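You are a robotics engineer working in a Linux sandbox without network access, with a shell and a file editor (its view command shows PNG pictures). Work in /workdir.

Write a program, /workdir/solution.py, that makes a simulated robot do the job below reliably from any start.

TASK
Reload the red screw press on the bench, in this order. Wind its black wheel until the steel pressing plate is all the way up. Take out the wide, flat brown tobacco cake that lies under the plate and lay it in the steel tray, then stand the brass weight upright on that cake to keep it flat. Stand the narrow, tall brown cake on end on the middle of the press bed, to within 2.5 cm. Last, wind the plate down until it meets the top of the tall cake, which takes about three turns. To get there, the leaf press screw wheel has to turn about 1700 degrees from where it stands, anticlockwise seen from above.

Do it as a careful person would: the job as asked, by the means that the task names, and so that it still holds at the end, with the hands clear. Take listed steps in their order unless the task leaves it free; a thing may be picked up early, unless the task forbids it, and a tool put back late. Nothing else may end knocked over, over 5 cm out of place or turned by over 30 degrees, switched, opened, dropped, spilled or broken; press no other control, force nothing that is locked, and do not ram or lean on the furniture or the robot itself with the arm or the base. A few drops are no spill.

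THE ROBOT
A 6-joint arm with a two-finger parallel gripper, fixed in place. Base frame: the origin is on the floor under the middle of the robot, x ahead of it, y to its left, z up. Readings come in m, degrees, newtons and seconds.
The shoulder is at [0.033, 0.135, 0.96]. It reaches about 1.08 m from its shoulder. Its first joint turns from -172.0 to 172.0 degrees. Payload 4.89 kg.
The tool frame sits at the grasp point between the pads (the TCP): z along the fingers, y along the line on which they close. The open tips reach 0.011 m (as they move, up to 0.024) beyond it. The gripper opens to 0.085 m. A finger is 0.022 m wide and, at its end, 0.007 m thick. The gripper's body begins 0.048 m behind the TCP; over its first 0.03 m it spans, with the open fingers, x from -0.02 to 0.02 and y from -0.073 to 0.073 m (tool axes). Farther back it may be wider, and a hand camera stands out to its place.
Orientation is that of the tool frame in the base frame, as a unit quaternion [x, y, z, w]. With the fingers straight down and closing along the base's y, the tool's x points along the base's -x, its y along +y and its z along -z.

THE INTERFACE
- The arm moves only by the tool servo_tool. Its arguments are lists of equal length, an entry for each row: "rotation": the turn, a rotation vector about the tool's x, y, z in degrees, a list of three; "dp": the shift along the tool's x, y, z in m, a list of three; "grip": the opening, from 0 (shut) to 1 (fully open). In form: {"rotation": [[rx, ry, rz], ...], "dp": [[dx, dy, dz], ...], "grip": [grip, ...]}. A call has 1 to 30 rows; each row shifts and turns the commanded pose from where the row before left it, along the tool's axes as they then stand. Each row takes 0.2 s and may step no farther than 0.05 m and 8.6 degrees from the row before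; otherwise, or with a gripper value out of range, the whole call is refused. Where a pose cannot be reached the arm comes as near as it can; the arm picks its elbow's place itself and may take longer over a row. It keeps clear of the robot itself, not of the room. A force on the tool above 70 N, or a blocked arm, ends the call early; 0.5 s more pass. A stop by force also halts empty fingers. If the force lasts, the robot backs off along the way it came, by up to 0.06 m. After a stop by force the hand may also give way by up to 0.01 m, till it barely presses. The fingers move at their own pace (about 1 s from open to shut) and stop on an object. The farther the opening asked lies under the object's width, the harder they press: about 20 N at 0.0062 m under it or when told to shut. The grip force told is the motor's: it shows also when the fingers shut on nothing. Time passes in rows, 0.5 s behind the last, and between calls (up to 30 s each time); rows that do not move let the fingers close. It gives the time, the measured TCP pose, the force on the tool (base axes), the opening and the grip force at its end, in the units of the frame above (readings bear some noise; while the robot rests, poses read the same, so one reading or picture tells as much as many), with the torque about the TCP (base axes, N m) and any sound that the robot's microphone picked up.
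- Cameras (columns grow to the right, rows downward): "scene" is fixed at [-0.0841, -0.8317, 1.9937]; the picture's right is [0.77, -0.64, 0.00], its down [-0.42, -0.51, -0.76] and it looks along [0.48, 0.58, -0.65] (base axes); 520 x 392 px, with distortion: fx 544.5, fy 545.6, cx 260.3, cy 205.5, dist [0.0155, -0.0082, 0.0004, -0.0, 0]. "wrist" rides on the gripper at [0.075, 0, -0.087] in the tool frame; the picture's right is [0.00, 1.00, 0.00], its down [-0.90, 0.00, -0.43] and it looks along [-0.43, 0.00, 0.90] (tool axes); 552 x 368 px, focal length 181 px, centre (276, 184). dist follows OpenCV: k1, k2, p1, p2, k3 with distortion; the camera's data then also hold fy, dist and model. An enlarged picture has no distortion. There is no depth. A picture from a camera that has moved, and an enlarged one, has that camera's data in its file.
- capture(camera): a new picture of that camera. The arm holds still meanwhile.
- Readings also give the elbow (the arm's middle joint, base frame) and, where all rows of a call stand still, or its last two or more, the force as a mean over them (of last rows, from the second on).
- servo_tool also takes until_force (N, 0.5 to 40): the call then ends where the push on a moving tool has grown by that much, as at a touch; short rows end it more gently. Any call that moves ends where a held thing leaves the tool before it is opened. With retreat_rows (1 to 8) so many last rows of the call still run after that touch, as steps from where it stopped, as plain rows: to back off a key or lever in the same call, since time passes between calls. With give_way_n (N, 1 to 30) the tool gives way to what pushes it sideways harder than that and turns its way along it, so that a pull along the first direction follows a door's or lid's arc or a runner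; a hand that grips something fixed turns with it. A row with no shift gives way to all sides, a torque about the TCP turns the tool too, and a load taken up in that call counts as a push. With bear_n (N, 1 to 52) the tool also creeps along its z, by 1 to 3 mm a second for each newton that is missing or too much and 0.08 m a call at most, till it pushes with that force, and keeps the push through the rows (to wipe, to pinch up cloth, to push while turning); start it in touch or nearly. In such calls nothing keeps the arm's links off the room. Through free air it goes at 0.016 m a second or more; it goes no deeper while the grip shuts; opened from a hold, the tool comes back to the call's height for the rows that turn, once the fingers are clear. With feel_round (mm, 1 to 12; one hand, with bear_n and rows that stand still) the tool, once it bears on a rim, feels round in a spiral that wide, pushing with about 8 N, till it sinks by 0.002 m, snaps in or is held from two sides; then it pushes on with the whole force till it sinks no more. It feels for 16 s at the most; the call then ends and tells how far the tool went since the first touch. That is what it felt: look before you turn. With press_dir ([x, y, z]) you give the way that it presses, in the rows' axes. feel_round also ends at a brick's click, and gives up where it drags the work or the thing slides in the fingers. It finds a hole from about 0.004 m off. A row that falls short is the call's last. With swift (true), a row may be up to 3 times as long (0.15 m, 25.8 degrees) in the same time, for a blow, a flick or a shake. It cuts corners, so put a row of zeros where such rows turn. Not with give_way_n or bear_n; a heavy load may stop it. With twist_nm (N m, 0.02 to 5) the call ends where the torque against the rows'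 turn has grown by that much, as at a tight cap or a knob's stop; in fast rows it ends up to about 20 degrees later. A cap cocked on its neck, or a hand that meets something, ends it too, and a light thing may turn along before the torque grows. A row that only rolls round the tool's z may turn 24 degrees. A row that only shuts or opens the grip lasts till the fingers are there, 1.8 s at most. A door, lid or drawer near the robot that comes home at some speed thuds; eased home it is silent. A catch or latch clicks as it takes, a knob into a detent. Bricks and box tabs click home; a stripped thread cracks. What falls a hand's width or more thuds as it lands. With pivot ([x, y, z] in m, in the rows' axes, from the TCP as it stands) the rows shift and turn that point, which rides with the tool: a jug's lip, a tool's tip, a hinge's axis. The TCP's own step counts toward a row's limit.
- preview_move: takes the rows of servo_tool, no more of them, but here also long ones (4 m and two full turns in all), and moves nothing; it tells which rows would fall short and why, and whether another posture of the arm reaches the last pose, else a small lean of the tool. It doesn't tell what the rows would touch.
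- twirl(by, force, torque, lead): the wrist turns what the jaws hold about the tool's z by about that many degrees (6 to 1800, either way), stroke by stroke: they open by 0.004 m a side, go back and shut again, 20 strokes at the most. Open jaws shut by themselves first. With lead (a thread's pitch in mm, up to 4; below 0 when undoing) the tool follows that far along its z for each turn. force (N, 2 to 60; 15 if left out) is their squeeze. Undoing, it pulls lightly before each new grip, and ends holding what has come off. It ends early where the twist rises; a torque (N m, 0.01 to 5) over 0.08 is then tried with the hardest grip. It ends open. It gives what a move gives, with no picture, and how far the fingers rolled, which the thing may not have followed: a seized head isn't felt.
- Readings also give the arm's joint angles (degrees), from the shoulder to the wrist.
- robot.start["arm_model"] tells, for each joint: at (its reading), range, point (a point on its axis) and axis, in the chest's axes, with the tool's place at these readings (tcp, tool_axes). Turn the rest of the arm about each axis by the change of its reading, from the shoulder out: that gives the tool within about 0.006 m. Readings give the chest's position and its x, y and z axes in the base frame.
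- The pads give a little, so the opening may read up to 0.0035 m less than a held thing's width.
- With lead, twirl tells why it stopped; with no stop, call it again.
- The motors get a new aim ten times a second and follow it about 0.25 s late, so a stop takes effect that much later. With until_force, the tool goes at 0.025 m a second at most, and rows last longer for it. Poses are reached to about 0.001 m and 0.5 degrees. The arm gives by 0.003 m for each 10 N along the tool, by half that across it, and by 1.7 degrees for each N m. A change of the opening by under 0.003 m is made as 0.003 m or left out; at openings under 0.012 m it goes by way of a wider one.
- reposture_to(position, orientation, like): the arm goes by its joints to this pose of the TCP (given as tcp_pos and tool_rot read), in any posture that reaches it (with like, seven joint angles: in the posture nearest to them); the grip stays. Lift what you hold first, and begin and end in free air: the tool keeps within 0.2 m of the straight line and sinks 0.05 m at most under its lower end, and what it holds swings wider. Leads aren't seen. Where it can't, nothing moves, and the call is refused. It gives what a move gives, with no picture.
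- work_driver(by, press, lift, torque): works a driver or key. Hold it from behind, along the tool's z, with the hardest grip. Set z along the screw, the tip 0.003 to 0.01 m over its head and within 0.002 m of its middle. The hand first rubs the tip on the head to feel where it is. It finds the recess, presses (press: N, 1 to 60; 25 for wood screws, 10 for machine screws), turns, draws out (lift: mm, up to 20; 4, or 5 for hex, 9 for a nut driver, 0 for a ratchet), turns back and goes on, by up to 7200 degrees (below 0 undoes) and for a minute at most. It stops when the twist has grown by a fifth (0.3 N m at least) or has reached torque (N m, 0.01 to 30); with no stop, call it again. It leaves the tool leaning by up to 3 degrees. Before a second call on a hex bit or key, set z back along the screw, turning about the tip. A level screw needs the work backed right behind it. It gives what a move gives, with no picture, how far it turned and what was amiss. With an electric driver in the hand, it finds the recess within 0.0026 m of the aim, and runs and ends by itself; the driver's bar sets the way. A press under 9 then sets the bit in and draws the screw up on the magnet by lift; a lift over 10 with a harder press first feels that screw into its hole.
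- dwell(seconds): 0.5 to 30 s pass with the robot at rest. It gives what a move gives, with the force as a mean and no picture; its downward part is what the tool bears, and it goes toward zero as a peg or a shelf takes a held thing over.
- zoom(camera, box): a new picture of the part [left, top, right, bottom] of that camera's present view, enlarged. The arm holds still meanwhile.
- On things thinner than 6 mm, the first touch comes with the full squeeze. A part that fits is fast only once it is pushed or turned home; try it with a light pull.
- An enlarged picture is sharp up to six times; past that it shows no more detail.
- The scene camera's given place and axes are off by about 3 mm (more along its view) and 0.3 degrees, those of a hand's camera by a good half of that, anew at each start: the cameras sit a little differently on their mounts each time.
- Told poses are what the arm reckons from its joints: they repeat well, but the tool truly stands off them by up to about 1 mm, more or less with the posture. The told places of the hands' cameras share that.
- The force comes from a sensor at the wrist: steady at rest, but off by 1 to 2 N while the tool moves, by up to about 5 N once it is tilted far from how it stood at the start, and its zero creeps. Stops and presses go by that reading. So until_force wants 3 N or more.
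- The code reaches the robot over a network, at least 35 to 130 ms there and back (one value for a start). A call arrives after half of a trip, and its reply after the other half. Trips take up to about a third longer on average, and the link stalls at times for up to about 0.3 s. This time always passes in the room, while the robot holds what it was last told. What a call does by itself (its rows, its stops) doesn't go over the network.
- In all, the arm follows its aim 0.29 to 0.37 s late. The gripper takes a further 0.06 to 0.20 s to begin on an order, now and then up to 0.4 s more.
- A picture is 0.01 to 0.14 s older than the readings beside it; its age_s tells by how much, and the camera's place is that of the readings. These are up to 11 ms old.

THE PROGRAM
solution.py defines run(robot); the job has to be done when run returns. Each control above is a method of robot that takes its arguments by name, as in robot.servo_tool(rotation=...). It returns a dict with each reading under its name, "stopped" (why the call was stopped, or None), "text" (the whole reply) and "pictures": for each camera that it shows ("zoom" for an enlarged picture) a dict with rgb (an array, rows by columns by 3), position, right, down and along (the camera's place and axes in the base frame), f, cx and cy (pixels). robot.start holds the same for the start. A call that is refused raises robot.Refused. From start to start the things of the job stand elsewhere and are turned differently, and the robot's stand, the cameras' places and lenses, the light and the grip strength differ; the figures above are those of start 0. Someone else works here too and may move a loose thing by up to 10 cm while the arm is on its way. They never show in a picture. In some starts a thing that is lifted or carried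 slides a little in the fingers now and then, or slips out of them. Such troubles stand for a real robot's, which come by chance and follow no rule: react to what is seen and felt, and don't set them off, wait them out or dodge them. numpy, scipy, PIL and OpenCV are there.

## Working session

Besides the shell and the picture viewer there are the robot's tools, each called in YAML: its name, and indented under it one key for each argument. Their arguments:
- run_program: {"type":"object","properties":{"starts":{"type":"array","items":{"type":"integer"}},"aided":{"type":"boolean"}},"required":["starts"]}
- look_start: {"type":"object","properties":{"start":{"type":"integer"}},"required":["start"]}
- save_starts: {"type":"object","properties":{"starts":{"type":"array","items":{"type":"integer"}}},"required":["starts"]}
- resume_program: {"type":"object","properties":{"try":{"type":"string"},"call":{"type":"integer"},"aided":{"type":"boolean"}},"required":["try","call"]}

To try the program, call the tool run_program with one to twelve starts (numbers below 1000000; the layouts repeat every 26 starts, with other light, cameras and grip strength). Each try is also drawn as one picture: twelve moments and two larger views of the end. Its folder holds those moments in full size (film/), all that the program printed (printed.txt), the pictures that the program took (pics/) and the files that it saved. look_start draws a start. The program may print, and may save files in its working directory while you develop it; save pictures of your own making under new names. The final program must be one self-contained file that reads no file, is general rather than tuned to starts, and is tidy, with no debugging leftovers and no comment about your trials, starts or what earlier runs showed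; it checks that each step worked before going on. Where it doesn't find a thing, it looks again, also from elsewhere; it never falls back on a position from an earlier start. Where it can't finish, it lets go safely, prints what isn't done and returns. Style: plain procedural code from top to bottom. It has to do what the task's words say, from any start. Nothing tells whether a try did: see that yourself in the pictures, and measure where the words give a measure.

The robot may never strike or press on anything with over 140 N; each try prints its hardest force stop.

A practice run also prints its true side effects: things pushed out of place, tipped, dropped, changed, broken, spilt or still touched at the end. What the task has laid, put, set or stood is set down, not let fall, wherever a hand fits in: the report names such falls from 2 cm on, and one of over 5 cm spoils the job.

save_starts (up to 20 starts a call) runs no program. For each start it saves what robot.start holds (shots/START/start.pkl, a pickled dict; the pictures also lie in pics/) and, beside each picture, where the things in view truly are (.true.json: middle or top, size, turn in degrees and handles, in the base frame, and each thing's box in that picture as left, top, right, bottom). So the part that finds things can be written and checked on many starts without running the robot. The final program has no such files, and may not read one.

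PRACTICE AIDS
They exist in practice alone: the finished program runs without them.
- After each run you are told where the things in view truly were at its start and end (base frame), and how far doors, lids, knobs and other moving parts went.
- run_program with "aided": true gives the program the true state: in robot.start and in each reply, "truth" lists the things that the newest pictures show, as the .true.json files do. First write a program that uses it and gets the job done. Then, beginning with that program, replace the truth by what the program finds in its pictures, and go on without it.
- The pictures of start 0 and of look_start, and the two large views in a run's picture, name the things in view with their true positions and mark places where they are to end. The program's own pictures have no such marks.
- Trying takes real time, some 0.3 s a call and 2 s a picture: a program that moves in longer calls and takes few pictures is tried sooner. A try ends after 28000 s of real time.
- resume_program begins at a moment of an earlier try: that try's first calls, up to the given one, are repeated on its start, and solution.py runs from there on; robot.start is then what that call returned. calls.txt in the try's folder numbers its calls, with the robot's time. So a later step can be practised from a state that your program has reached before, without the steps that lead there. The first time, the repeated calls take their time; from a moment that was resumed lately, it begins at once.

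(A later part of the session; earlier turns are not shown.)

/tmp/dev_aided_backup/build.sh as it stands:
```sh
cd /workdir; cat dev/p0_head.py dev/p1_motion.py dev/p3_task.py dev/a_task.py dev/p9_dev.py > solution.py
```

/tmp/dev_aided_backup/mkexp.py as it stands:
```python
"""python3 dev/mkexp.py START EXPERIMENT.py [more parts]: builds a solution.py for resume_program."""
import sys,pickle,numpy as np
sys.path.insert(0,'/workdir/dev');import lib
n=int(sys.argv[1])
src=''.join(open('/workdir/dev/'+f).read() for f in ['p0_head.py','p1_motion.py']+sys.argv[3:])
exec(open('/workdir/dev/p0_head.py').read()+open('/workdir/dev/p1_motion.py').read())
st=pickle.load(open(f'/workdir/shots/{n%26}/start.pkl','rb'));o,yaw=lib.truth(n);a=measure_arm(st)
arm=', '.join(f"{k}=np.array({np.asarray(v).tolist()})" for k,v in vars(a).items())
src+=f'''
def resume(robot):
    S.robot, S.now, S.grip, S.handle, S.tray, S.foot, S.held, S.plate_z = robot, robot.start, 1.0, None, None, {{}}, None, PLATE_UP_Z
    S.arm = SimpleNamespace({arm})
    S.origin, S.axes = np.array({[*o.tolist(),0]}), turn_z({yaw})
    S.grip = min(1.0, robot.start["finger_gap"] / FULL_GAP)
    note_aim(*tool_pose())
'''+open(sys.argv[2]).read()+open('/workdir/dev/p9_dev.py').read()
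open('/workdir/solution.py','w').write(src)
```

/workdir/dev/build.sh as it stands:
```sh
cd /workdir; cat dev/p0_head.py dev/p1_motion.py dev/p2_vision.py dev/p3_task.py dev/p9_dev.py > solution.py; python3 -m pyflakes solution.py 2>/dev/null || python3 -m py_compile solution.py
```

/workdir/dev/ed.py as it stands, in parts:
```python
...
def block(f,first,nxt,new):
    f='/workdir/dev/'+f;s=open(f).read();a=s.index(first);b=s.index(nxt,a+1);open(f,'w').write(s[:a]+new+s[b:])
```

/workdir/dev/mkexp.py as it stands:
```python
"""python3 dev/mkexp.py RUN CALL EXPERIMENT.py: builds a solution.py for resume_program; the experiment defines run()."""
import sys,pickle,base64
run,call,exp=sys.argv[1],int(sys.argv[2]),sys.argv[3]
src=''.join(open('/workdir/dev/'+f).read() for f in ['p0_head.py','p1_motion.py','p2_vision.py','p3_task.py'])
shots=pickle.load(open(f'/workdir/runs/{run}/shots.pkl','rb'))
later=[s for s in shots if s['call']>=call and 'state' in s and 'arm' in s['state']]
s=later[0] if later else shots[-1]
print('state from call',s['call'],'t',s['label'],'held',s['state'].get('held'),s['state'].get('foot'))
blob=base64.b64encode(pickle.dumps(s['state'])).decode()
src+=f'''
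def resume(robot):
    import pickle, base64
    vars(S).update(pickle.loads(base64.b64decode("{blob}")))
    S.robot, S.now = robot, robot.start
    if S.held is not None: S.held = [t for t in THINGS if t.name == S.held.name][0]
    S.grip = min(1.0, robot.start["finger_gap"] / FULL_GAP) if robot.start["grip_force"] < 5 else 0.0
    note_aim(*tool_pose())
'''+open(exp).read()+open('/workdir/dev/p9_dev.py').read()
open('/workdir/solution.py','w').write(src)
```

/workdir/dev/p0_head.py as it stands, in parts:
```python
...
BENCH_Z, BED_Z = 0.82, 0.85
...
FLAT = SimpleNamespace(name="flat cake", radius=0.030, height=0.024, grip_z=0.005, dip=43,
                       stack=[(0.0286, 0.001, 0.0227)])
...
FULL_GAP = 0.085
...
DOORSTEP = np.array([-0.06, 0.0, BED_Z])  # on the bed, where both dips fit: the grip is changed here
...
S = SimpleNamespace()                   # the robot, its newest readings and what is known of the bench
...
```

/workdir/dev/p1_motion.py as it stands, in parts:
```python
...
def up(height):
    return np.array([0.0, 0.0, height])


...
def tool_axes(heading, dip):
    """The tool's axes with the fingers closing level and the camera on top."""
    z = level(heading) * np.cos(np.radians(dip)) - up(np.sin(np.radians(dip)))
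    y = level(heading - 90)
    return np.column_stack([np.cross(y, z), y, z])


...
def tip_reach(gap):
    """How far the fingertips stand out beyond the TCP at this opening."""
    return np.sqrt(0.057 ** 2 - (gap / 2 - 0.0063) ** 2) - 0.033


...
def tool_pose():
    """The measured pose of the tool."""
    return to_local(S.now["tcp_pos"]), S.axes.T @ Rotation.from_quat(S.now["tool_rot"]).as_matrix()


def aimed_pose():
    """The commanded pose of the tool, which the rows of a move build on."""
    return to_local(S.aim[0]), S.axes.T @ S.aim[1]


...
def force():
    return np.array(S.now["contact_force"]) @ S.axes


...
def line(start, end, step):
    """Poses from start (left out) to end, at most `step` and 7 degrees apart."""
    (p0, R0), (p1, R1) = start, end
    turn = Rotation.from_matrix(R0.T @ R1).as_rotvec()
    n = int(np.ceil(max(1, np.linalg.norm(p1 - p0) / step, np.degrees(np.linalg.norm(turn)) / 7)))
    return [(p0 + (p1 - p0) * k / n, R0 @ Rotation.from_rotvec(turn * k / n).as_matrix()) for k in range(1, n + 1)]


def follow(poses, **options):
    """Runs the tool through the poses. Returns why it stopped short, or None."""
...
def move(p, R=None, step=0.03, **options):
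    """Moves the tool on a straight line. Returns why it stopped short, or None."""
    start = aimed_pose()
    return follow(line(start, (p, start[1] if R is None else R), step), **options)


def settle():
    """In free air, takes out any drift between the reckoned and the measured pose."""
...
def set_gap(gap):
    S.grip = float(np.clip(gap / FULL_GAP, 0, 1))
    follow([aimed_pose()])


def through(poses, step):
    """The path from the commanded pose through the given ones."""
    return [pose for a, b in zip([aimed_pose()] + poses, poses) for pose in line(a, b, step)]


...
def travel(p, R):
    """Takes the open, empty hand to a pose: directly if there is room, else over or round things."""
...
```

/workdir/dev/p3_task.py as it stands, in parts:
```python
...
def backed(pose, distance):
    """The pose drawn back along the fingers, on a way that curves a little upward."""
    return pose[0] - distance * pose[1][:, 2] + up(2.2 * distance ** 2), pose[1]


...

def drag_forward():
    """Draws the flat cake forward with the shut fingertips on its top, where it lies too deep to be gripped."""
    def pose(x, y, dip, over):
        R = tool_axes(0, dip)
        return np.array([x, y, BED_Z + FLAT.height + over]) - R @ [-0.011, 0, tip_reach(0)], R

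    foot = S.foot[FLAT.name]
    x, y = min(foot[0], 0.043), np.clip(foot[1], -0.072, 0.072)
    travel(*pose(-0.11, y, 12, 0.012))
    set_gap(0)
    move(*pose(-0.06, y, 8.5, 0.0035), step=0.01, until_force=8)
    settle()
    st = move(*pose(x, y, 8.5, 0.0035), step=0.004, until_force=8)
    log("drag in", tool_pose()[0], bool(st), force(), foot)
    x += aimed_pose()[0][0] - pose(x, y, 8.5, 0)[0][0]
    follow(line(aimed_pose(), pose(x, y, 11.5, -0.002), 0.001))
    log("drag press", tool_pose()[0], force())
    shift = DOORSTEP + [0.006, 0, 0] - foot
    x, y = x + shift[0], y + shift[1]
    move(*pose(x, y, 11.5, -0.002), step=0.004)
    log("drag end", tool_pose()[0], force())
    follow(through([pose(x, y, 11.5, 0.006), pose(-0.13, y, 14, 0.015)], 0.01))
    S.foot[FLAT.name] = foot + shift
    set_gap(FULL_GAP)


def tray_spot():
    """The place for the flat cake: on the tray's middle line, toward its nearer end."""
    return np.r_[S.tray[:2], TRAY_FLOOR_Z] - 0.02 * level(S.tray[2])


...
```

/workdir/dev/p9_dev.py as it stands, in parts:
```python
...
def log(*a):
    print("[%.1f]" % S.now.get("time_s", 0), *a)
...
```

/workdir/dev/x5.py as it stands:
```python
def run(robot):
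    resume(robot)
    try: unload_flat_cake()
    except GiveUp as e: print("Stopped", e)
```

resume_program:
  try: "017_start48"
  call: 41
  aided: true

```text
start 48: the program ran to its end; ended at 122 s after 24 calls; force stops 0; side effects: cake is still touched; picture: runs/020_start48/film.png
truly, at the start (base frame, m): leaf press screw wheel middle [0.686, -0.288, 1.119], turned to 1700.0 degrees (shut 0.0, open 2240.0); pressed tobacco cake middle [0.679, -0.283, 0.862], turned 45.0 degrees; parts tray top [0.467, -0.453, 0.824], turned 135.0 degrees; test weight middle [0.424, -0.212, 0.851], turned 45.0 degrees; pressed tobacco cake middle [0.537, -0.113, 0.842], turned 45.0 degrees; leaf press bed top [0.679, -0.283, 0.85], turned -135.0 degrees
truly, at the end (base frame, m): leaf press screw wheel middle [0.672, -0.29, 1.119], turned to 0.0 degrees (shut 0.0, open 2240.0); pressed tobacco cake middle [0.629, -0.286, 0.862], turned 51.0 degrees; parts tray top [0.467, -0.453, 0.824], turned 135.0 degrees; test weight middle [0.424, -0.212, 0.851], turned 45.0 degrees; pressed tobacco cake middle [0.537, -0.113, 0.842], turned 45.0 degrees; leaf press bed top [0.679, -0.283, 0.85], turned -135.0 degrees; leaf press platen middle [0.679, -0.283, 0.94], slid to 0.0 (shut 0.0, open 0.056); leaf press needle middle [0.597, -0.303, 1.042], turned to -0.0 degrees (shut 0.0, open 180.0); gloves drawer middle [0.527, -0.244, 0.701], slid to 0.0 (shut 0.0, open 0.348); parts tray middle [0.467, -0.453, 0.835], turned 135.0 degrees; tied leaf stack middle [0.679, 0.056, 0.832], turned -141.0 degrees
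truly, parts that move: leaf press screw wheel turns from 0 (shut) to 2240 (open) degrees: 1700 at the start, 0 to 1700 on the way, 0 at the end; leaf press platen slides from 0 (shut) to 56 (open) mm: 0 at the start, 0 to 0 on the way, 0 at the end; gloves drawer slides from 0 (shut) to 348 (open) mm: 0 at the start, 0 to 0 on the way, 0 at the end; leaf press needle turns from 0 (shut) to 180 (open) degrees: -0 at the start, -0 to -0 on the way, -0 at the end
```

```bash
cd /workdir; cat runs/020_start48/log.txt | grep -v "tray \[" | cut -c1-250
```

```text
[102.5] in [ 0.0123 -0.0359  0.8916] [ 0.0123 -0.036   0.8925] stopped in row 12: the force on the tool changed by as much as was asked; the commanded pose now lies on the row's line, as far along as the tool got [-0.7735 -1.0638 -3.1   ]
[103.5] press 0.002 [ 0.0149 -0.0359  0.8904] [-2.1271  1.4056 -3.6   ] [-0.65, -0.51, 0.35]
[104.4] press 0.001 [ 0.0146 -0.0362  0.8895] [-3.4714  1.6122 -4.5   ] [-0.74, -0.58, 0.36]
[105.4] press 0 [ 0.0157 -0.0356  0.8886] [-2.6887  0.4133 -0.2   ] [-0.55, -0.5, 0.4]
[106.3] press -0.001 [ 0.0157 -0.0356  0.8886] [-2.2644  0.4151 -0.3   ] [-0.61, -0.54, 0.39]
[107.2] press -0.002 [ 0.0157 -0.0356  0.8885] [-0.9212  0.4912  1.8   ] [-0.61, -0.56, 0.4]
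[108.2] press -0.003 [ 0.0159 -0.0352  0.8885] [-0.3584  1.2006  5.6   ] [-0.43, -0.43, 0.42]
      truth flat cake [ 0.0517 -0.0348  0.862 ] -> [ 0.0453 -0.0355  0.862 ] tilt 0 yaw 51.0 tcp [ 0.0094 -0.036   0.8883]
[109.5] drag 0.028999999999999998 [ 0.0094 -0.036   0.8883] [3.0391 0.3659 7.2   ] [ 0.0453 -0.0355  0.862 ] 0
      truth flat cake [ 0.0453 -0.0355  0.862 ] -> [ 0.0376 -0.0363  0.862 ] tilt 0 yaw 51.0 tcp [ 0.0018 -0.0361  0.8884]
[111.0] drag 0.020999999999999998 [ 0.0018 -0.0361  0.8884] [3.1089 0.5783 8.5   ] [ 0.0376 -0.0363  0.862 ] 0
      truth flat cake [ 0.0376 -0.0363  0.862 ] -> [ 0.0305 -0.0363  0.862 ] tilt 0 yaw 51.0 tcp [-0.0059 -0.0361  0.8885]
[112.3] drag 0.012999999999999998 [-0.0059 -0.0361  0.8885] [ 2.8307 -0.5542  7.2   ] [ 0.0305 -0.0363  0.862 ] 0
      truth flat cake [ 0.0305 -0.0363  0.862 ] -> [ 0.022  -0.0363  0.862 ] tilt 0 yaw 51.0 tcp [-0.0141 -0.0361  0.8884]
[113.5] drag 0.0049999999999999975 [-0.0141 -0.0361  0.8884] [3.3883 1.428  7.5   ] [ 0.022  -0.0363  0.862 ] 0
      truth flat cake [ 0.022  -0.0363  0.862 ] -> [ 0.0149 -0.0364  0.862 ] tilt 0 yaw 51.0 tcp [-0.0218 -0.0365  0.8887]
[114.8] drag -0.0030000000000000027 [-0.0218 -0.0365  0.8887] [3.1112 0.0126 7.2   ] [ 0.0149 -0.0364  0.862 ] 0
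      truth flat cake [ 0.0149 -0.0364  0.862 ] -> [ 0.0057 -0.0357  0.862 ] tilt 0 yaw 51.0 tcp [-0.0305 -0.036   0.8886]
[116.1] drag -0.011000000000000003 [-0.0305 -0.036   0.8886] [3.1765 1.3564 8.8   ] [ 0.0057 -0.0357  0.862 ] 0
      truth flat cake [ 0.0057 -0.0357  0.862 ] -> [-0.002  -0.0364  0.862 ] tilt 0 yaw 51.0 tcp [-0.0382 -0.0365  0.8885]
[117.2] drag -0.019000000000000003 [-0.0382 -0.0365  0.8885] [1.1296 0.4289 8.6   ] [-0.002  -0.0364  0.862 ] 0
      truth flat cake [-0.002  -0.0364  0.862 ] -> [-0.0098 -0.0358  0.862 ] tilt 0 yaw 51.0 tcp [-0.0453 -0.0362  0.8891]
[118.4] drag -0.027000000000000003 [-0.0453 -0.0362  0.8891] [3.8865 0.6522 8.6   ] [-0.0098 -0.0358  0.862 ] 0
      truth flat cake [-0.0098 -0.0358  0.862 ] -> [-0.0183 -0.0358  0.862 ] tilt 0 yaw 51.0 tcp [-0.0532 -0.036   0.8902]
[119.5] drag -0.03500000000000001 [-0.0532 -0.036   0.8902] [1.6953 0.4312 8.1   ] [-0.0183 -0.0358  0.862 ] 0
      truth flat cake [-0.0183 -0.0358  0.862 ] -> [-0.0268 -0.0358  0.862 ] tilt 0 yaw 51.0 tcp [-0.0604 -0.0359  0.891 ]
[120.7] drag -0.043000000000000003 [-0.0604 -0.0359  0.891 ] [1.9054 0.927  9.7   ] [-0.0268 -0.0358  0.862 ] 0
      truth flat cake [-0.0268 -0.0358  0.862 ] -> [-0.0339 -0.0358  0.862 ] tilt 0 yaw 51.0 tcp [-0.0672 -0.0357  0.8919]
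[121.8] drag -0.051 [-0.0672 -0.0357  0.8919] [3.8132 1.2883 9.9   ] [-0.0339 -0.0358  0.862 ] 0
```

```bash
cd /workdir; python3 - <<'E'
import sys;sys.path.insert(0,'/workdir/dev');from ed import *
block('p3_task.py','def drag_forward():','def tray_spot():','''def drag_forward():
    """Draws the flat cake forward with the shut fingertips on its top, where it lies too deep to be gripped."""
    def poses(start, end, over):
        """The tips go `over` the cake's top; the hand lies as flat as it must under the plate and rises outside."""
        tips = np.linspace(start, end, 2 + int(np.linalg.norm(np.subtract(end, start)) / 0.004))
        axes = [tool_axes(0, np.interp(x, (-0.07, -0.02), (26, 8.7 if over > 0 else 10.5))) for x, _ in tips]
        return [(np.r_[tip, BED_Z + FLAT.height + over] - R @ [-0.011, 0, tip_reach(0)], R) for tip, R in zip(tips, axes)]

    foot = S.foot[FLAT.name]
    y = np.clip(foot[1], -0.072, 0.072)
    way_in = poses((-0.085, y), (-0.01, y), 0.003)
    travel(*way_in[0])
    set_gap(0)
    follow(way_in)
    settle()
    st = follow(poses((-0.01, y), (min(foot[0], 0.039), y), 0.003), until_force=8)
    log("drag in", tool_pose()[0], bool(st), force(), foot)
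    p, R = aimed_pose()
    tip, shift = (p + R @ [-0.011, 0, tip_reach(0)])[:2] + [0.002 * bool(st), 0], DOORSTEP + [0.006, 0, 0] - foot
    way_out = poses(tip, tip + shift[:2], -0.003)
    follow(line(aimed_pose(), way_out[0], 0.002) + way_out)
    log("drag end", tool_pose()[0], force())
    move(*backed((way_out[-1][0] + up(0.008), way_out[-1][1]), 0.04), step=0.01)
    set_gap(FULL_GAP)
    S.foot[FLAT.name] = foot + shift


''')
E
python3 dev/mkexp.py 017_start48 41 dev/x5.py
```

```text
state from call 41 t 0.0 held None {'tall cake': array([-0.22037309,  0.01821713,  0.82      ]), 'weight': array([-0.22881542, -0.13159579,  0.82      ]), 'flat cake': array([-1.93419838e-03, -9.68065262e-05,  8.50000000e-01])}
```

resume_program:
  try: "017_start48"
  call: 41
  aided: true

```text
start 48: the program ran to its end; ended at 154 s after 32 calls; force stops 0; side effects: none; picture: runs/021_start48/film.png
truly, at the start (base frame, m): leaf press screw wheel middle [0.686, -0.288, 1.119], turned to 1700.0 degrees (shut 0.0, open 2240.0); pressed tobacco cake middle [0.679, -0.283, 0.862], turned 45.0 degrees; parts tray top [0.467, -0.453, 0.824], turned 135.0 degrees; test weight middle [0.424, -0.212, 0.851], turned 45.0 degrees; pressed tobacco cake middle [0.537, -0.113, 0.842], turned 45.0 degrees; leaf press bed top [0.679, -0.283, 0.85], turned -135.0 degrees
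truly, at the end (base frame, m): leaf press screw wheel middle [0.672, -0.29, 1.119], turned to 0.0 degrees (shut 0.0, open 2240.0); pressed tobacco cake middle [0.451, -0.441, 0.836], turned 34.0 degrees; parts tray top [0.467, -0.453, 0.824], turned 135.0 degrees; test weight middle [0.424, -0.212, 0.851], turned 45.0 degrees; pressed tobacco cake middle [0.537, -0.113, 0.842], turned 45.0 degrees; leaf press bed top [0.679, -0.283, 0.85], turned -135.0 degrees; parts tray middle [0.467, -0.453, 0.835], turned 135.0 degrees; leaf press platen middle [0.679, -0.283, 0.94], slid to 0.0 (shut 0.0, open 0.056); gloves drawer middle [0.527, -0.244, 0.701], slid to 0.0 (shut 0.0, open 0.348); leaf conditioner door middle [0.119, -0.573, 0.993], turned to 0.0 degrees (shut 0.0, open 110.0)
truly, parts that move: leaf press screw wheel turns from 0 (shut) to 2240 (open) degrees: 1700 at the start, 0 to 1700 on the way, 0 at the end; leaf press platen slides from 0 (shut) to 56 (open) mm: 0 at the start, 0 to 0 on the way, 0 at the end; gloves drawer slides from 0 (shut) to 348 (open) mm: 0 at the start, 0 to 0 on the way, 0 at the end; leaf press needle turns from 0 (shut) to 180 (open) degrees: -0 at the start, -0 to -0 on the way, -0 at the end; leaf conditioner door turns from 0 (shut) to 110 (open) degrees: 0 at the start, 0 to 0 on the way, 0 at the end; tags drawer slides from 0 (shut) to 348 (open) mm: 0 at the start, 0 to 0 on the way, 0 at the end
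```

```bash
cd /workdir; cat runs/021_start48/log.txt | grep -v "tray \[" | cut -c1-250
```

```text
[92.2]   miss flat cake [ 0.052 -0.035  0.85 ]
[94.6]   miss flat cake [ 0.052 -0.035  0.85 ]
[94.6]   seen tall cake [-0.22   0.018  0.82 ] [ 1.    1.   -0.09  0.24] err [ 1.1 -2.4  0. ]
[94.6]   seen weight [-0.229 -0.131  0.82 ] [ 1.    1.   -0.47  0.48] err [ 1.7 -2.1  0. ]
[98.0]   seen flat cake [ 0.054 -0.037  0.85 ] [ 1.    0.42 -0.13  0.39] err [ 2.  -1.8  0. ]
[98.0]   seen tall cake [-0.22   0.019  0.82 ] [ 1.    0.38 -0.09  0.22] err [ 1.1 -1.6  0. ]
[98.0]   miss weight [-0.231 -0.129  0.82 ]
[111.9] drag in [ 0.0098 -0.0373  0.8915] True [-0.2009 -2.7586 -2.8   ] [ 0.0537 -0.0366  0.85  ]
      truth flat cake [ 0.0517 -0.0348  0.862 ] -> [-0.0439 -0.0019  0.862 ] tilt 0 yaw 51.0 tcp [-0.0802 -0.0039  0.8932]
      truth flat cake [-0.0439 -0.0019  0.862 ] -> [-0.0552  0.0022  0.862 ] tilt 0 yaw 51.0 tcp [-0.091   0.0007  0.8937]
[120.0] drag end [-0.091   0.0007  0.8937] [ 2.1998 -1.9003  2.4   ]
      truth flat cake [-0.0552  0.0022  0.862 ] -> [-0.0588  0.0029  0.862 ] tilt 0 yaw 51.0 tcp [-0.1274  0.0001  0.9207]
[123.9]   seen flat cake [-0.058  0.001  0.85 ] [ 1.    1.   -0.15  0.28] err [ 0.3 -2.   0. ]
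[123.9] plan flat cake [-0.0585  0.001   0.85  ] heading -2 dip 43 rise 0.000 room 0.0067
[127.6]   seen flat cake [-0.059  0.001  0.85 ] [ 1.    0.77 -0.13  0.24] err [-0.2 -1.9  0. ]
[129.1]   seen flat cake [-0.059  0.001  0.85 ] [ 1.    0.72 -0.16  0.27] err [-0.  -1.9  0. ]
[134.4] gap 0.0583 21.6 [-0.8422 -1.5591 -1.9   ]
[134.4] carry_over 2 0.8943932425274203 0.0140
      inhand flat cake [-9.2668 -0.5587 17.8848] tilt 0 at [-0.1603 -0.2386  0.876 ] gap 0.058 t 139.3
[139.3] carry_over 2 0.8943932425274203 0.0130
[145.6] lower 0.0100 False [-0.4151 -2.2644 -2.4   ] 0.058
[147.6] lower 0.0054 True [-0.4872 -1.9112 -1.2   ] 0.058
[148.8] lower 0.0054 True [-0.4866 -2.0526 -1.1   ] 0.058
[153.7]   seen flat cake [-0.05  -0.272  0.824] [ 1.    1.   -0.09  0.22] err [-0.7 -0.9  0. ]
```

```bash
cd /workdir; python3 - <<'E'
import sys;sys.path.insert(0,'/workdir/dev');from ed import *
sub('p3_task.py','''    move(*backed((way_out[-1][0] + up(0.008), way_out[-1][1]), 0.04), step=0.01)
''','''    lifted = way_out[-1][0] + up(0.01), way_out[-1][1]
    follow(through([lifted, backed(lifted, 0.04)], 0.005))
''')
E
sh dev/build.sh; cat > dev/rep.sh <<'E'
cd /workdir; grep -E "truth|BAD|STOP|inhand|heard|sound|travel|carry |drag|Stopped|reloaded|refused|lower 0.0[01][2-9]|erect|lying" runs/$1_start*/log.txt | grep -vE "inhand (flat|tall) cake \[ *-?[0-7]\..*tilt 0|inhand weight \[ *[1-4]\..*tilt 0" | cut -c10-230 | sed 's/log.txt: */ /; s/; the commanded pose is now the measured one//'
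E
```

```text
(no output)
```

run_program:
  starts: [31,34,52,48,53,54,55,57,60,61,62,64]
  aided: true

```text
start 31: the program ran to its end; ended at 314 s after 187 calls; force stops 0; side effects: none; picture: runs/022_start31/film.png
truly, at the start (base frame, m): leaf press screw wheel middle [0.324, 0.722, 1.119], turned to 1700.0 degrees (shut 0.0, open 2240.0); parts tray top [0.488, 0.502, 0.824], turned -135.0 degrees; test weight middle [0.247, 0.46, 0.851], turned 135.0 degrees; pressed tobacco cake middle [0.148, 0.573, 0.842], turned 135.0 degrees
truly, at the end (base frame, m): leaf press screw wheel middle [0.323, 0.706, 1.119], turned to 1094.8 degrees (shut 0.0, open 2240.0); pressed tobacco cake middle [0.474, 0.49, 0.836], turned 136.0 degrees; parts tray top [0.488, 0.502, 0.824], turned -135.0 degrees; test weight middle [0.474, 0.49, 0.879], turned 81.0 degrees; parts tray middle [0.488, 0.502, 0.835], turned -135.0 degrees; leaf conditioner door middle [0.609, 0.154, 0.993], turned to 0.0 degrees (shut 0.0, open 110.0); leaf press platen middle [0.318, 0.714, 0.912], slid to 0.0274 (shut 0.0, open 0.056)
truly, parts that move: leaf press screw wheel turns from 0 (shut) to 2240 (open) degrees: 1700 at the start, -0 to 1700 on the way, 1094.8 at the end; leaf press needle turns from 0 (shut) to 180 (open) degrees: -0 at the start, -0 to -0 on the way, -0 at the end; leaf conditioner door turns from 0 (shut) to 110 (open) degrees: 0 at the start, 0 to 0 on the way, 0 at the end; leaf press platen slides from 0 (shut) to 56 (open) mm: 42.5 at the start, 0 to 42.5 on the way, 27.4 at the end; gloves drawer slides from 0 (shut) to 348 (open) mm: 0 at the start, 0 to 0 on the way, 0 at the end; tags drawer slides from 0 (shut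) to 348 (open) mm: 0 at the start, 0 to 0 on the way, 0 at the end
The press is reloaded. t 313.4 calls 187

start 34: the program ran to its end; ended at 8 s after 5 calls; force stops 0; side effects: none; picture: runs/022_start34/film.png
truly, at the start (base frame, m): leaf press screw wheel middle [0.282, -0.789, 1.119], turned to 1700.0 degrees (shut 0.0, open 2240.0); parts tray top [0.01, -0.75, 0.824], turned 90.0 degrees; test weight middle [0.15, -0.55, 0.851], turned 0.0 degrees; pressed tobacco cake middle [0.3, -0.56, 0.842], turned 0.0 degrees; leaf press bed top [0.28, -0.78, 0.85], turned 180.0 degrees
truly, at the end (base frame, m): leaf press screw wheel middle [0.282, -0.789, 1.119], turned to 1700.0 degrees (shut 0.0, open 2240.0); parts tray top [0.01, -0.75, 0.824], turned 90.0 degrees; test weight middle [0.15, -0.55, 0.851], turned 0.0 degrees; pressed tobacco cake middle [0.3, -0.56, 0.842], turned 0.0 degrees
truly, parts that move: leaf press screw wheel turns from 0 (shut) to 2240 (open) degrees: 1700 at the start, 1700 to 1700 on the way, 1700 at the end
Stopped: the arm could not be brought round to the press. Not done: wind the plate up, lay the flat cake in the tray, stand the weight on it, stand the tall cake on the bed, wind the plate down, check the tray. t 7.2 calls 1

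start 52: the program ran to its end; ended at 286 s after 161 calls; force stops 0; side effects: none; picture: runs/022_start52/film.png
truly, at the start (base frame, m): leaf press screw wheel middle [0.789, -0.118, 1.119], turned to 1700.0 degrees (shut 0.0, open 2240.0); pressed tobacco cake middle [0.78, -0.12, 0.862], turned 90.0 degrees; parts tray top [0.75, -0.39, 0.824], turned -180.0 degrees; test weight middle [0.55, -0.25, 0.851], turned 90.0 degrees; pressed tobacco cake middle [0.56, -0.1, 0.842], turned 90.0 degrees; leaf press bed top [0.78, -0.12, 0.85], turned -90.0 degrees
truly, at the end (base frame, m): pressed tobacco cake middle [0.733, -0.389, 0.836], turned 37.0 degrees; parts tray top [0.75, -0.39, 0.824], turned -180.0 degrees; test weight middle [0.732, -0.386, 0.879], turned 87.0 degrees; pressed tobacco cake middle [0.78, -0.118, 0.872], turned 101.0 degrees; leaf press bed top [0.78, -0.12, 0.85], turned -90.0 degrees; parts tray middle [0.75, -0.39, 0.835], turned -180.0 degrees; leaf press platen middle [0.78, -0.12, 0.912], slid to 0.0273 (shut 0.0, open 0.056); gloves drawer middle [0.645, -0.2, 0.701], slid to 0.0 (shut 0.0, open 0.348); leaf conditioner door middle [0.59, -0.721, 0.993], turned to 0.0 degrees (shut 0.0, open 110.0)
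truly, parts that move: leaf press screw wheel turns from 0 (shut) to 2240 (open) degrees: 1700 at the start, -0 to 1700 on the way, 1093.8 at the end; leaf drying cabinet vent damper turns from 0 (shut) to 90 (open) degrees: -0 at the start, -0 to -0 on the way, -0 at the end; leaf press needle turns from 0 (shut) to 180 (open) degrees: -0 at the start, -0 to -0 on the way, -0 at the end; leaf press platen slides from 0 (shut) to 56 (open) mm: 42.5 at the start, 0 to 42.5 on the way, 27.3 at the end; gloves drawer slides from 0 (shut) to 348 (open) mm: 0 at the start, 0 to 0 on the way, 0 at the end; leaf conditioner door turns from 0 (shut) to 110 (open) degrees: 0 at the start, 0 to 0 on the way, 0 at the end; leaf conditioner fan turns from 0 (shut) to 360 (open) degrees: -0 at the start, -0 to -0 on the way, -0 at the end; tags drawer slides from 0 (shut) to 348 (open) mm: 0 at the start, 0 to 0 on the way, 0 at the end
The press is reloaded. t 286.1 calls 161

start 48: the program ran to its end; ended at 211 s after 138 calls; force stops 0; side effects: cake tipped; pressed tobacco cake was let fall 3 cm into its place; picture: runs/022_start48/film.png
truly, at the start (base frame, m): leaf press screw wheel middle [0.686, -0.288, 1.119], turned to 1700.0 degrees (shut 0.0, open 2240.0); pressed tobacco cake middle [0.679, -0.283, 0.862], turned 45.0 degrees; parts tray top [0.467, -0.453, 0.824], turned 135.0 degrees; test weight middle [0.424, -0.212, 0.851], turned 45.0 degrees; pressed tobacco cake middle [0.537, -0.113, 0.842], turned 45.0 degrees; leaf press bed top [0.679, -0.283, 0.85], turned -135.0 degrees
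truly, at the end (base frame, m): leaf press screw wheel middle [0.672, -0.29, 1.119], turned to -0.0 degrees (shut 0.0, open 2240.0); pressed tobacco cake middle [0.524, -0.257, 0.849], turned 39.0 degrees; parts tray top [0.467, -0.453, 0.824], turned 135.0 degrees; test weight middle [0.424, -0.212, 0.851], turned 45.0 degrees; pressed tobacco cake middle [0.537, -0.113, 0.842], turned 45.0 degrees; leaf press bed top [0.679, -0.283, 0.85], turned -135.0 degrees; leaf press platen middle [0.679, -0.283, 0.94], slid to 0.0 (shut 0.0, open 0.056); gloves drawer middle [0.527, -0.244, 0.701], slid to 0.0 (shut 0.0, open 0.348); parts tray middle [0.467, -0.453, 0.835], turned 135.0 degrees; tied leaf stack middle [0.679, 0.056, 0.832], turned -141.0 degrees
truly, parts that move: leaf press screw wheel turns from 0 (shut) to 2240 (open) degrees: 1700 at the start, -0 to 1700.8 on the way, -0 at the end; leaf press needle turns from 0 (shut) to 180 (open) degrees: -0 at the start, -0 to -0 on the way, -0 at the end; leaf press platen slides from 0 (shut) to 56 (open) mm: 42.5 at the start, 0 to 42.5 on the way, 0 at the end; gloves drawer slides from 0 (shut) to 348 (open) mm: 0 at the start, 0 to 0 on the way, 0 at the end
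Stopped: the flat cake could not be brought into the tray. Not done: lay the flat cake in the tray, stand the weight on it, stand the tall cake on the bed, wind the plate down, check the tray. t 209.8 calls 137

start 53: the program ran to its end; ended at 217 s after 145 calls; force stops 0; side effects: cake tipped; pressed tobacco cake was let fall 3 cm into its place; picture: runs/022_start53/film.png
truly, at the start (base frame, m): leaf press screw wheel middle [0.839, 0.232, 1.119], turned to 1700.0 degrees (shut 0.0, open 2240.0); parts tray top [0.8, -0.04, 0.824], turned -180.0 degrees; test weight middle [0.6, 0.1, 0.851], turned 90.0 degrees; pressed tobacco cake middle [0.61, 0.25, 0.842], turned 90.0 degrees
truly, at the end (base frame, m): leaf press screw wheel middle [0.83, 0.221, 1.119], turned to 0.0 degrees (shut 0.0, open 2240.0); pressed tobacco cake middle [0.698, 0.119, 0.849], turned 100.0 degrees; parts tray top [0.8, -0.04, 0.824], turned -180.0 degrees; test weight middle [0.6, 0.1, 0.851], turned 90.0 degrees; pressed tobacco cake middle [0.61, 0.25, 0.842], turned 90.0 degrees; leaf press platen middle [0.83, 0.23, 0.94], slid to 0.0 (shut 0.0, open 0.056); parts tray middle [0.8, -0.04, 0.835], turned -180.0 degrees; gloves drawer middle [0.695, 0.15, 0.701], slid to 0.0 (shut 0.0, open 0.348); tied leaf stack middle [0.59, 0.47, 0.832], turned -96.0 degrees
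truly, parts that move: leaf press screw wheel turns from 0 (shut) to 2240 (open) degrees: 1700 at the start, -0 to 1700.8 on the way, 0 at the end; leaf press needle turns from 0 (shut) to 180 (open) degrees: -0 at the start, -0 to -0 on the way, -0 at the end; leaf press platen slides from 0 (shut) to 56 (open) mm: 42.5 at the start, 0 to 42.5 on the way, 0 at the end; gloves drawer slides from 0 (shut) to 348 (open) mm: 0 at the start, 0 to 0 on the way, 0 at the end
Stopped: the flat cake could not be brought into the tray. Not done: lay the flat cake in the tray, stand the weight on it, stand the tall cake on the bed, wind the plate down, check the tray. t 215.6 calls 144

start 54: the program ran to its end; ended at 292 s after 158 calls; force stops 0; side effects: none; picture: runs/022_start54/film.png
truly, at the start (base frame, m): leaf press screw wheel middle [0.686, -0.359, 1.119], turned to 1700.0 degrees (shut 0.0, open 2240.0); parts tray top [0.467, -0.523, 0.824], turned 135.0 degrees; test weight middle [0.424, -0.283, 0.851], turned 45.0 degrees; pressed tobacco cake middle [0.537, -0.184, 0.842], turned 45.0 degrees
truly, at the end (base frame, m): leaf press screw wheel middle [0.671, -0.358, 1.119], turned to 1094.5 degrees (shut 0.0, open 2240.0); pressed tobacco cake middle [0.455, -0.511, 0.836], turned 54.0 degrees; parts tray top [0.467, -0.523, 0.824], turned 135.0 degrees; test weight middle [0.455, -0.51, 0.879], turned -1.0 degrees; parts tray middle [0.467, -0.523, 0.835], turned 135.0 degrees; gloves drawer middle [0.527, -0.315, 0.701], slid to 0.0 (shut 0.0, open 0.348); leaf press platen middle [0.679, -0.354, 0.912], slid to 0.0274 (shut 0.0, open 0.056); leaf conditioner door middle [0.119, -0.644, 0.993], turned to 0.0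 degrees (shut 0.0, open 110.0)
truly, parts that move: leaf press screw wheel turns from 0 (shut) to 2240 (open) degrees: 1700 at the start, 0 to 1700 on the way, 1094.5 at the end; leaf press needle turns from 0 (shut) to 180 (open) degrees: -0 at the start, -0 to -0 on the way, -0 at the end; leaf press platen slides from 0 (shut) to 56 (open) mm: 42.5 at the start, 0 to 42.5 on the way, 27.4 at the end; gloves drawer slides from 0 (shut) to 348 (open) mm: 0 at the start, 0 to 0 on the way, 0 at the end; leaf conditioner door turns from 0 (shut) to 110 (open) degrees: 0 at the start, 0 to 0 on the way, 0 at the end; tags drawer slides from 0 (shut) to 348 (open) mm: 0 at the start, 0 to 0 on the way, 0 at the end
The press is reloaded. t 291.5 calls 158

start 55: the program ran to its end; ended at 283 s after 154 calls; force stops 0; side effects: none; picture: runs/022_start55/film.png
truly, at the start (base frame, m): leaf press screw wheel middle [0.739, 0.332, 1.119], turned to 1700.0 degrees (shut 0.0, open 2240.0); parts tray top [0.7, 0.06, 0.824], turned -180.0 degrees; test weight middle [0.5, 0.2, 0.851], turned 90.0 degrees; pressed tobacco cake middle [0.51, 0.35, 0.842], turned 90.0 degrees
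truly, at the end (base frame, m): leaf press screw wheel middle [0.728, 0.321, 1.119], turned to 1094.7 degrees (shut 0.0, open 2240.0); pressed tobacco cake middle [0.677, 0.06, 0.836], turned 87.0 degrees; parts tray top [0.7, 0.06, 0.824], turned -180.0 degrees; test weight middle [0.674, 0.061, 0.879], turned 39.0 degrees; parts tray middle [0.7, 0.06, 0.835], turned -180.0 degrees; leaf conditioner door middle [0.539, -0.271, 0.993], turned to 0.0 degrees (shut 0.0, open 110.0); gloves drawer middle [0.595, 0.25, 0.701], slid to 0.0 (shut 0.0, open 0.348); leaf press platen middle [0.73, 0.33, 0.912], slid to 0.0274 (shut 0.0, open 0.056)
truly, parts that move: leaf press screw wheel turns from 0 (shut) to 2240 (open) degrees: 1700 at the start, 0 to 1700.5 on the way, 1094.7 at the end; leaf press needle turns from 0 (shut) to 180 (open) degrees: -0 at the start, -0 to -0 on the way, -0 at the end; leaf press platen slides from 0 (shut) to 56 (open) mm: 42.5 at the start, 0 to 42.5 on the way, 27.4 at the end; gloves drawer slides from 0 (shut) to 348 (open) mm: 0 at the start, 0 to 0 on the way, 0 at the end; leaf conditioner door turns from 0 (shut) to 110 (open) degrees: 0 at the start, 0 to 0 on the way, 0 at the end; tags drawer slides from 0 (shut) to 348 (open) mm: 0 at the start, 0 to 0 on the way, 0 at the end
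The press is reloaded. t 282.9 calls 154

start 57: the program ran to its end; ended at 290 s after 169 calls; force stops 0; side effects: none; picture: runs/022_start57/film.png
truly, at the start (base frame, m): leaf press screw wheel middle [0.324, 0.722, 1.119], turned to 1700.0 degrees (shut 0.0, open 2240.0); parts tray top [0.488, 0.502, 0.824], turned -135.0 degrees; test weight middle [0.247, 0.46, 0.851], turned 135.0 degrees; pressed tobacco cake middle [0.148, 0.573, 0.842], turned 135.0 degrees
truly, at the end (base frame, m): leaf press screw wheel middle [0.323, 0.706, 1.119], turned to 1094.6 degrees (shut 0.0, open 2240.0); pressed tobacco cake middle [0.473, 0.489, 0.836], turned 130.0 degrees; parts tray top [0.488, 0.502, 0.824], turned -135.0 degrees; test weight middle [0.473, 0.489, 0.879], turned 93.0 degrees; parts tray middle [0.488, 0.502, 0.835], turned -135.0 degrees; leaf conditioner door middle [0.609, 0.154, 0.993], turned to 0.0 degrees (shut 0.0, open 110.0); gloves drawer middle [0.279, 0.562, 0.701], slid to 0.0 (shut 0.0, open 0.348); leaf press platen middle [0.318, 0.714, 0.912], slid to 0.0274 (shut 0.0, open 0.056)
truly, parts that move: leaf press screw wheel turns from 0 (shut) to 2240 (open) degrees: 1700 at the start, -0 to 1700 on the way, 1094.6 at the end; leaf press needle turns from 0 (shut) to 180 (open) degrees: -0 at the start, -0 to -0 on the way, -0 at the end; leaf conditioner door turns from 0 (shut) to 110 (open) degrees: 0 at the start, 0 to 0 on the way, 0 at the end; leaf press platen slides from 0 (shut) to 56 (open) mm: 42.5 at the start, 0 to 42.5 on the way, 27.4 at the end; gloves drawer slides from 0 (shut) to 348 (open) mm: 0 at the start, 0 to 0 on the way, 0 at the end; tags drawer slides from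 0 (shut) to 348 (open) mm: 0 at the start, 0 to 0 on the way, 0 at the end
The press is reloaded. t 289.6 calls 169

start 60: the program ran to its end; ended at 6 s after 5 calls; force stops 0; side effects: none; picture: runs/022_start60/film.png
truly, at the start (base frame, m): leaf press screw wheel middle [0.282, -0.789, 1.119], turned to 1700.0 degrees (shut 0.0, open 2240.0); parts tray top [0.01, -0.75, 0.824], turned 90.0 degrees; test weight middle [0.15, -0.55, 0.851], turned 0.0 degrees; pressed tobacco cake middle [0.3, -0.56, 0.842], turned 0.0 degrees; leaf conditioner door middle [-0.321, -0.589, 0.993], turned to 0.0 degrees (shut 0.0, open 110.0)
truly, at the end (base frame, m): leaf press screw wheel middle [0.282, -0.789, 1.119], turned to 1700.0 degrees (shut 0.0, open 2240.0); parts tray top [0.01, -0.75, 0.824], turned 90.0 degrees; test weight middle [0.15, -0.55, 0.851], turned 0.0 degrees; pressed tobacco cake middle [0.3, -0.56, 0.842], turned 0.0 degrees; leaf conditioner door middle [-0.321, -0.589, 0.993], turned to 0.0 degrees (shut 0.0, open 110.0)
truly, parts that move: leaf press screw wheel turns from 0 (shut) to 2240 (open) degrees: 1700 at the start, 1700 to 1700 on the way, 1700 at the end; leaf conditioner door turns from 0 (shut) to 110 (open) degrees: 0 at the start, 0 to 0 on the way, 0 at the end
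Stopped: the arm could not be brought round to the press. Not done: wind the plate up, lay the flat cake in the tray, stand the weight on it, stand the tall cake on the bed, wind the plate down, check the tray. t 4.7 calls 1

start 61: the program ran to its end; ended at 395 s after 196 calls; force stops 0; side effects: none; picture: runs/022_start61/film.png
truly, at the start (base frame, m): leaf press screw wheel middle [0.686, -0.288, 1.119], turned to 1700.0 degrees (shut 0.0, open 2240.0); pressed tobacco cake middle [0.679, -0.283, 0.862], turned 45.0 degrees; parts tray top [0.467, -0.453, 0.824], turned 135.0 degrees; test weight middle [0.424, -0.212, 0.851], turned 45.0 degrees; pressed tobacco cake middle [0.537, -0.113, 0.842], turned 45.0 degrees; leaf press bed top [0.679, -0.283, 0.85], turned -135.0 degrees
truly, at the end (base frame, m): leaf press screw wheel middle [0.671, -0.287, 1.119], turned to 1094.9 degrees (shut 0.0, open 2240.0); pressed tobacco cake middle [0.452, -0.442, 0.836], turned 52.0 degrees; parts tray top [0.467, -0.453, 0.824], turned 135.0 degrees; test weight middle [0.45, -0.442, 0.879], turned -36.0 degrees; pressed tobacco cake middle [0.678, -0.286, 0.872], turned -12.0 degrees; leaf press bed top [0.679, -0.283, 0.85], turned -135.0 degrees; parts tray middle [0.467, -0.453, 0.835], turned 135.0 degrees; gloves drawer middle [0.527, -0.244, 0.701], slid to 0.0 (shut 0.0, open 0.348); leaf press platen middle [0.679, -0.283, 0.912], slid to 0.0274 (shut 0.0, open 0.056); leaf conditioner door middle [0.119, -0.573, 0.993], turned to 0.0 degrees (shut 0.0, open 110.0)
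truly, parts that move: leaf press screw wheel turns from 0 (shut) to 2240 (open) degrees: 1700 at the start, -0 to 1700.8 on the way, 1094.9 at the end; leaf press needle turns from 0 (shut) to 180 (open) degrees: -0 at the start, -0 to -0 on the way, -0 at the end; leaf press platen slides from 0 (shut) to 56 (open) mm: 42.5 at the start, 0 to 42.5 on the way, 27.4 at the end; gloves drawer slides from 0 (shut) to 348 (open) mm: 0 at the start, 0 to 0 on the way, 0 at the end; leaf conditioner door turns from 0 (shut) to 110 (open) degrees: 0 at the start, 0 to 0 on the way, 0 at the end; tags drawer slides from 0 (shut) to 348 (open) mm: 0 at the start, 0 to 0 on the way, 0 at the end
The press is reloaded. t 394.4 calls 196

start 62: the program ran to its end; ended at 273 s after 158 calls; force stops 0; side effects: none; picture: runs/022_start62/film.png
truly, at the start (base frame, m): leaf press screw wheel middle [0.686, -0.359, 1.119], turned to 1700.0 degrees (shut 0.0, open 2240.0); pressed tobacco cake middle [0.679, -0.354, 0.862], turned 45.0 degrees; parts tray top [0.467, -0.523, 0.824], turned 135.0 degrees; test weight middle [0.424, -0.283, 0.851], turned 45.0 degrees; pressed tobacco cake middle [0.537, -0.184, 0.842], turned 45.0 degrees; leaf press bed top [0.679, -0.354, 0.85], turned -135.0 degrees
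truly, at the end (base frame, m): leaf press screw wheel middle [0.671, -0.358, 1.119], turned to 1094.7 degrees (shut 0.0, open 2240.0); pressed tobacco cake middle [0.453, -0.511, 0.836], turned 53.0 degrees; parts tray top [0.467, -0.523, 0.824], turned 135.0 degrees; test weight middle [0.459, -0.503, 0.879], turned 5.0 degrees; pressed tobacco cake middle [0.678, -0.355, 0.872], turned 17.0 degrees; leaf press bed top [0.679, -0.354, 0.85], turned -135.0 degrees; parts tray middle [0.467, -0.523, 0.835], turned 135.0 degrees; gloves drawer middle [0.527, -0.314, 0.701], slid to 0.0 (shut 0.0, open 0.348); leaf press platen middle [0.679, -0.354, 0.912], slid to 0.0274 (shut 0.0, open 0.056); leaf conditioner door middle [0.119, -0.644, 0.993], turned to 0.0 degrees (shut 0.0, open 110.0)
truly, parts that move: leaf press screw wheel turns from 0 (shut) to 2240 (open) degrees: 1700 at the start, -0 to 1700.7 on the way, 1094.7 at the end; leaf press needle turns from 0 (shut) to 180 (open) degrees: -0 at the start, -0 to -0 on the way, -0 at the end; leaf press platen slides from 0 (shut) to 56 (open) mm: 42.5 at the start, 0 to 42.5 on the way, 27.4 at the end; gloves drawer slides from 0 (shut) to 348 (open) mm: 0 at the start, 0 to 0 on the way, 0 at the end; leaf conditioner door turns from 0 (shut) to 110 (open) degrees: 0 at the start, 0 to 0 on the way, 0 at the end; tags drawer slides from 0 (shut) to 348 (open) mm: 0 at the start, 0 to 0 on the way, 0 at the end
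The press is reloaded. t 272.4 calls 158

start 64: the program ran to its end; ended at 265 s after 149 calls; force stops 0; side effects: none; picture: runs/022_start64/film.png
truly, at the start (base frame, m): leaf press screw wheel middle [0.739, 0.332, 1.119], turned to 1700.0 degrees (shut 0.0, open 2240.0); pressed tobacco cake middle [0.73, 0.33, 0.862], turned 90.0 degrees; parts tray top [0.7, 0.06, 0.824], turned -180.0 degrees; test weight middle [0.5, 0.2, 0.851], turned 90.0 degrees; pressed tobacco cake middle [0.51, 0.35, 0.842], turned 90.0 degrees; leaf press bed top [0.73, 0.33, 0.85], turned -90.0 degrees
truly, at the end (base frame, m): leaf press screw wheel middle [0.728, 0.321, 1.119], turned to 1094.6 degrees (shut 0.0, open 2240.0); pressed tobacco cake middle [0.682, 0.06, 0.836], turned 88.0 degrees; parts tray top [0.7, 0.06, 0.824], turned -180.0 degrees; test weight middle [0.68, 0.061, 0.879], turned 39.0 degrees; pressed tobacco cake middle [0.73, 0.332, 0.872], turned 37.0 degrees; leaf press bed top [0.73, 0.33, 0.85], turned -90.0 degrees; parts tray middle [0.7, 0.06, 0.835], turned -180.0 degrees; leaf conditioner door middle [0.539, -0.271, 0.993], turned to 0.0 degrees (shut 0.0, open 110.0); gloves drawer middle [0.595, 0.25, 0.701], slid to 0.0 (shut 0.0, open 0.348); leaf press platen middle [0.73, 0.33, 0.912], slid to 0.0274 (shut 0.0, open 0.056)
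truly, parts that move: leaf press screw wheel turns from 0 (shut) to 2240 (open) degrees: 1700 at the start, -0 to 1700 on the way, 1094.6 at the end; leaf press needle turns from 0 (shut) to 180 (open) degrees: -0 at the start, -0 to -0 on the way, -0 at the end; leaf press platen slides from 0 (shut) to 56 (open) mm: 42.5 at the start, 0 to 42.5 on the way, 27.4 at the end; gloves drawer slides from 0 (shut) to 348 (open) mm: 0 at the start, 0 to 0 on the way, 0 at the end; leaf conditioner door turns from 0 (shut) to 110 (open) degrees: 0 at the start, 0 to 0 on the way, 0 at the end; tags drawer slides from 0 (shut) to 348 (open) mm: 0 at the start, 0 to 0 on the way, 0 at the end
The press is reloaded. t 264.4 calls 149
```

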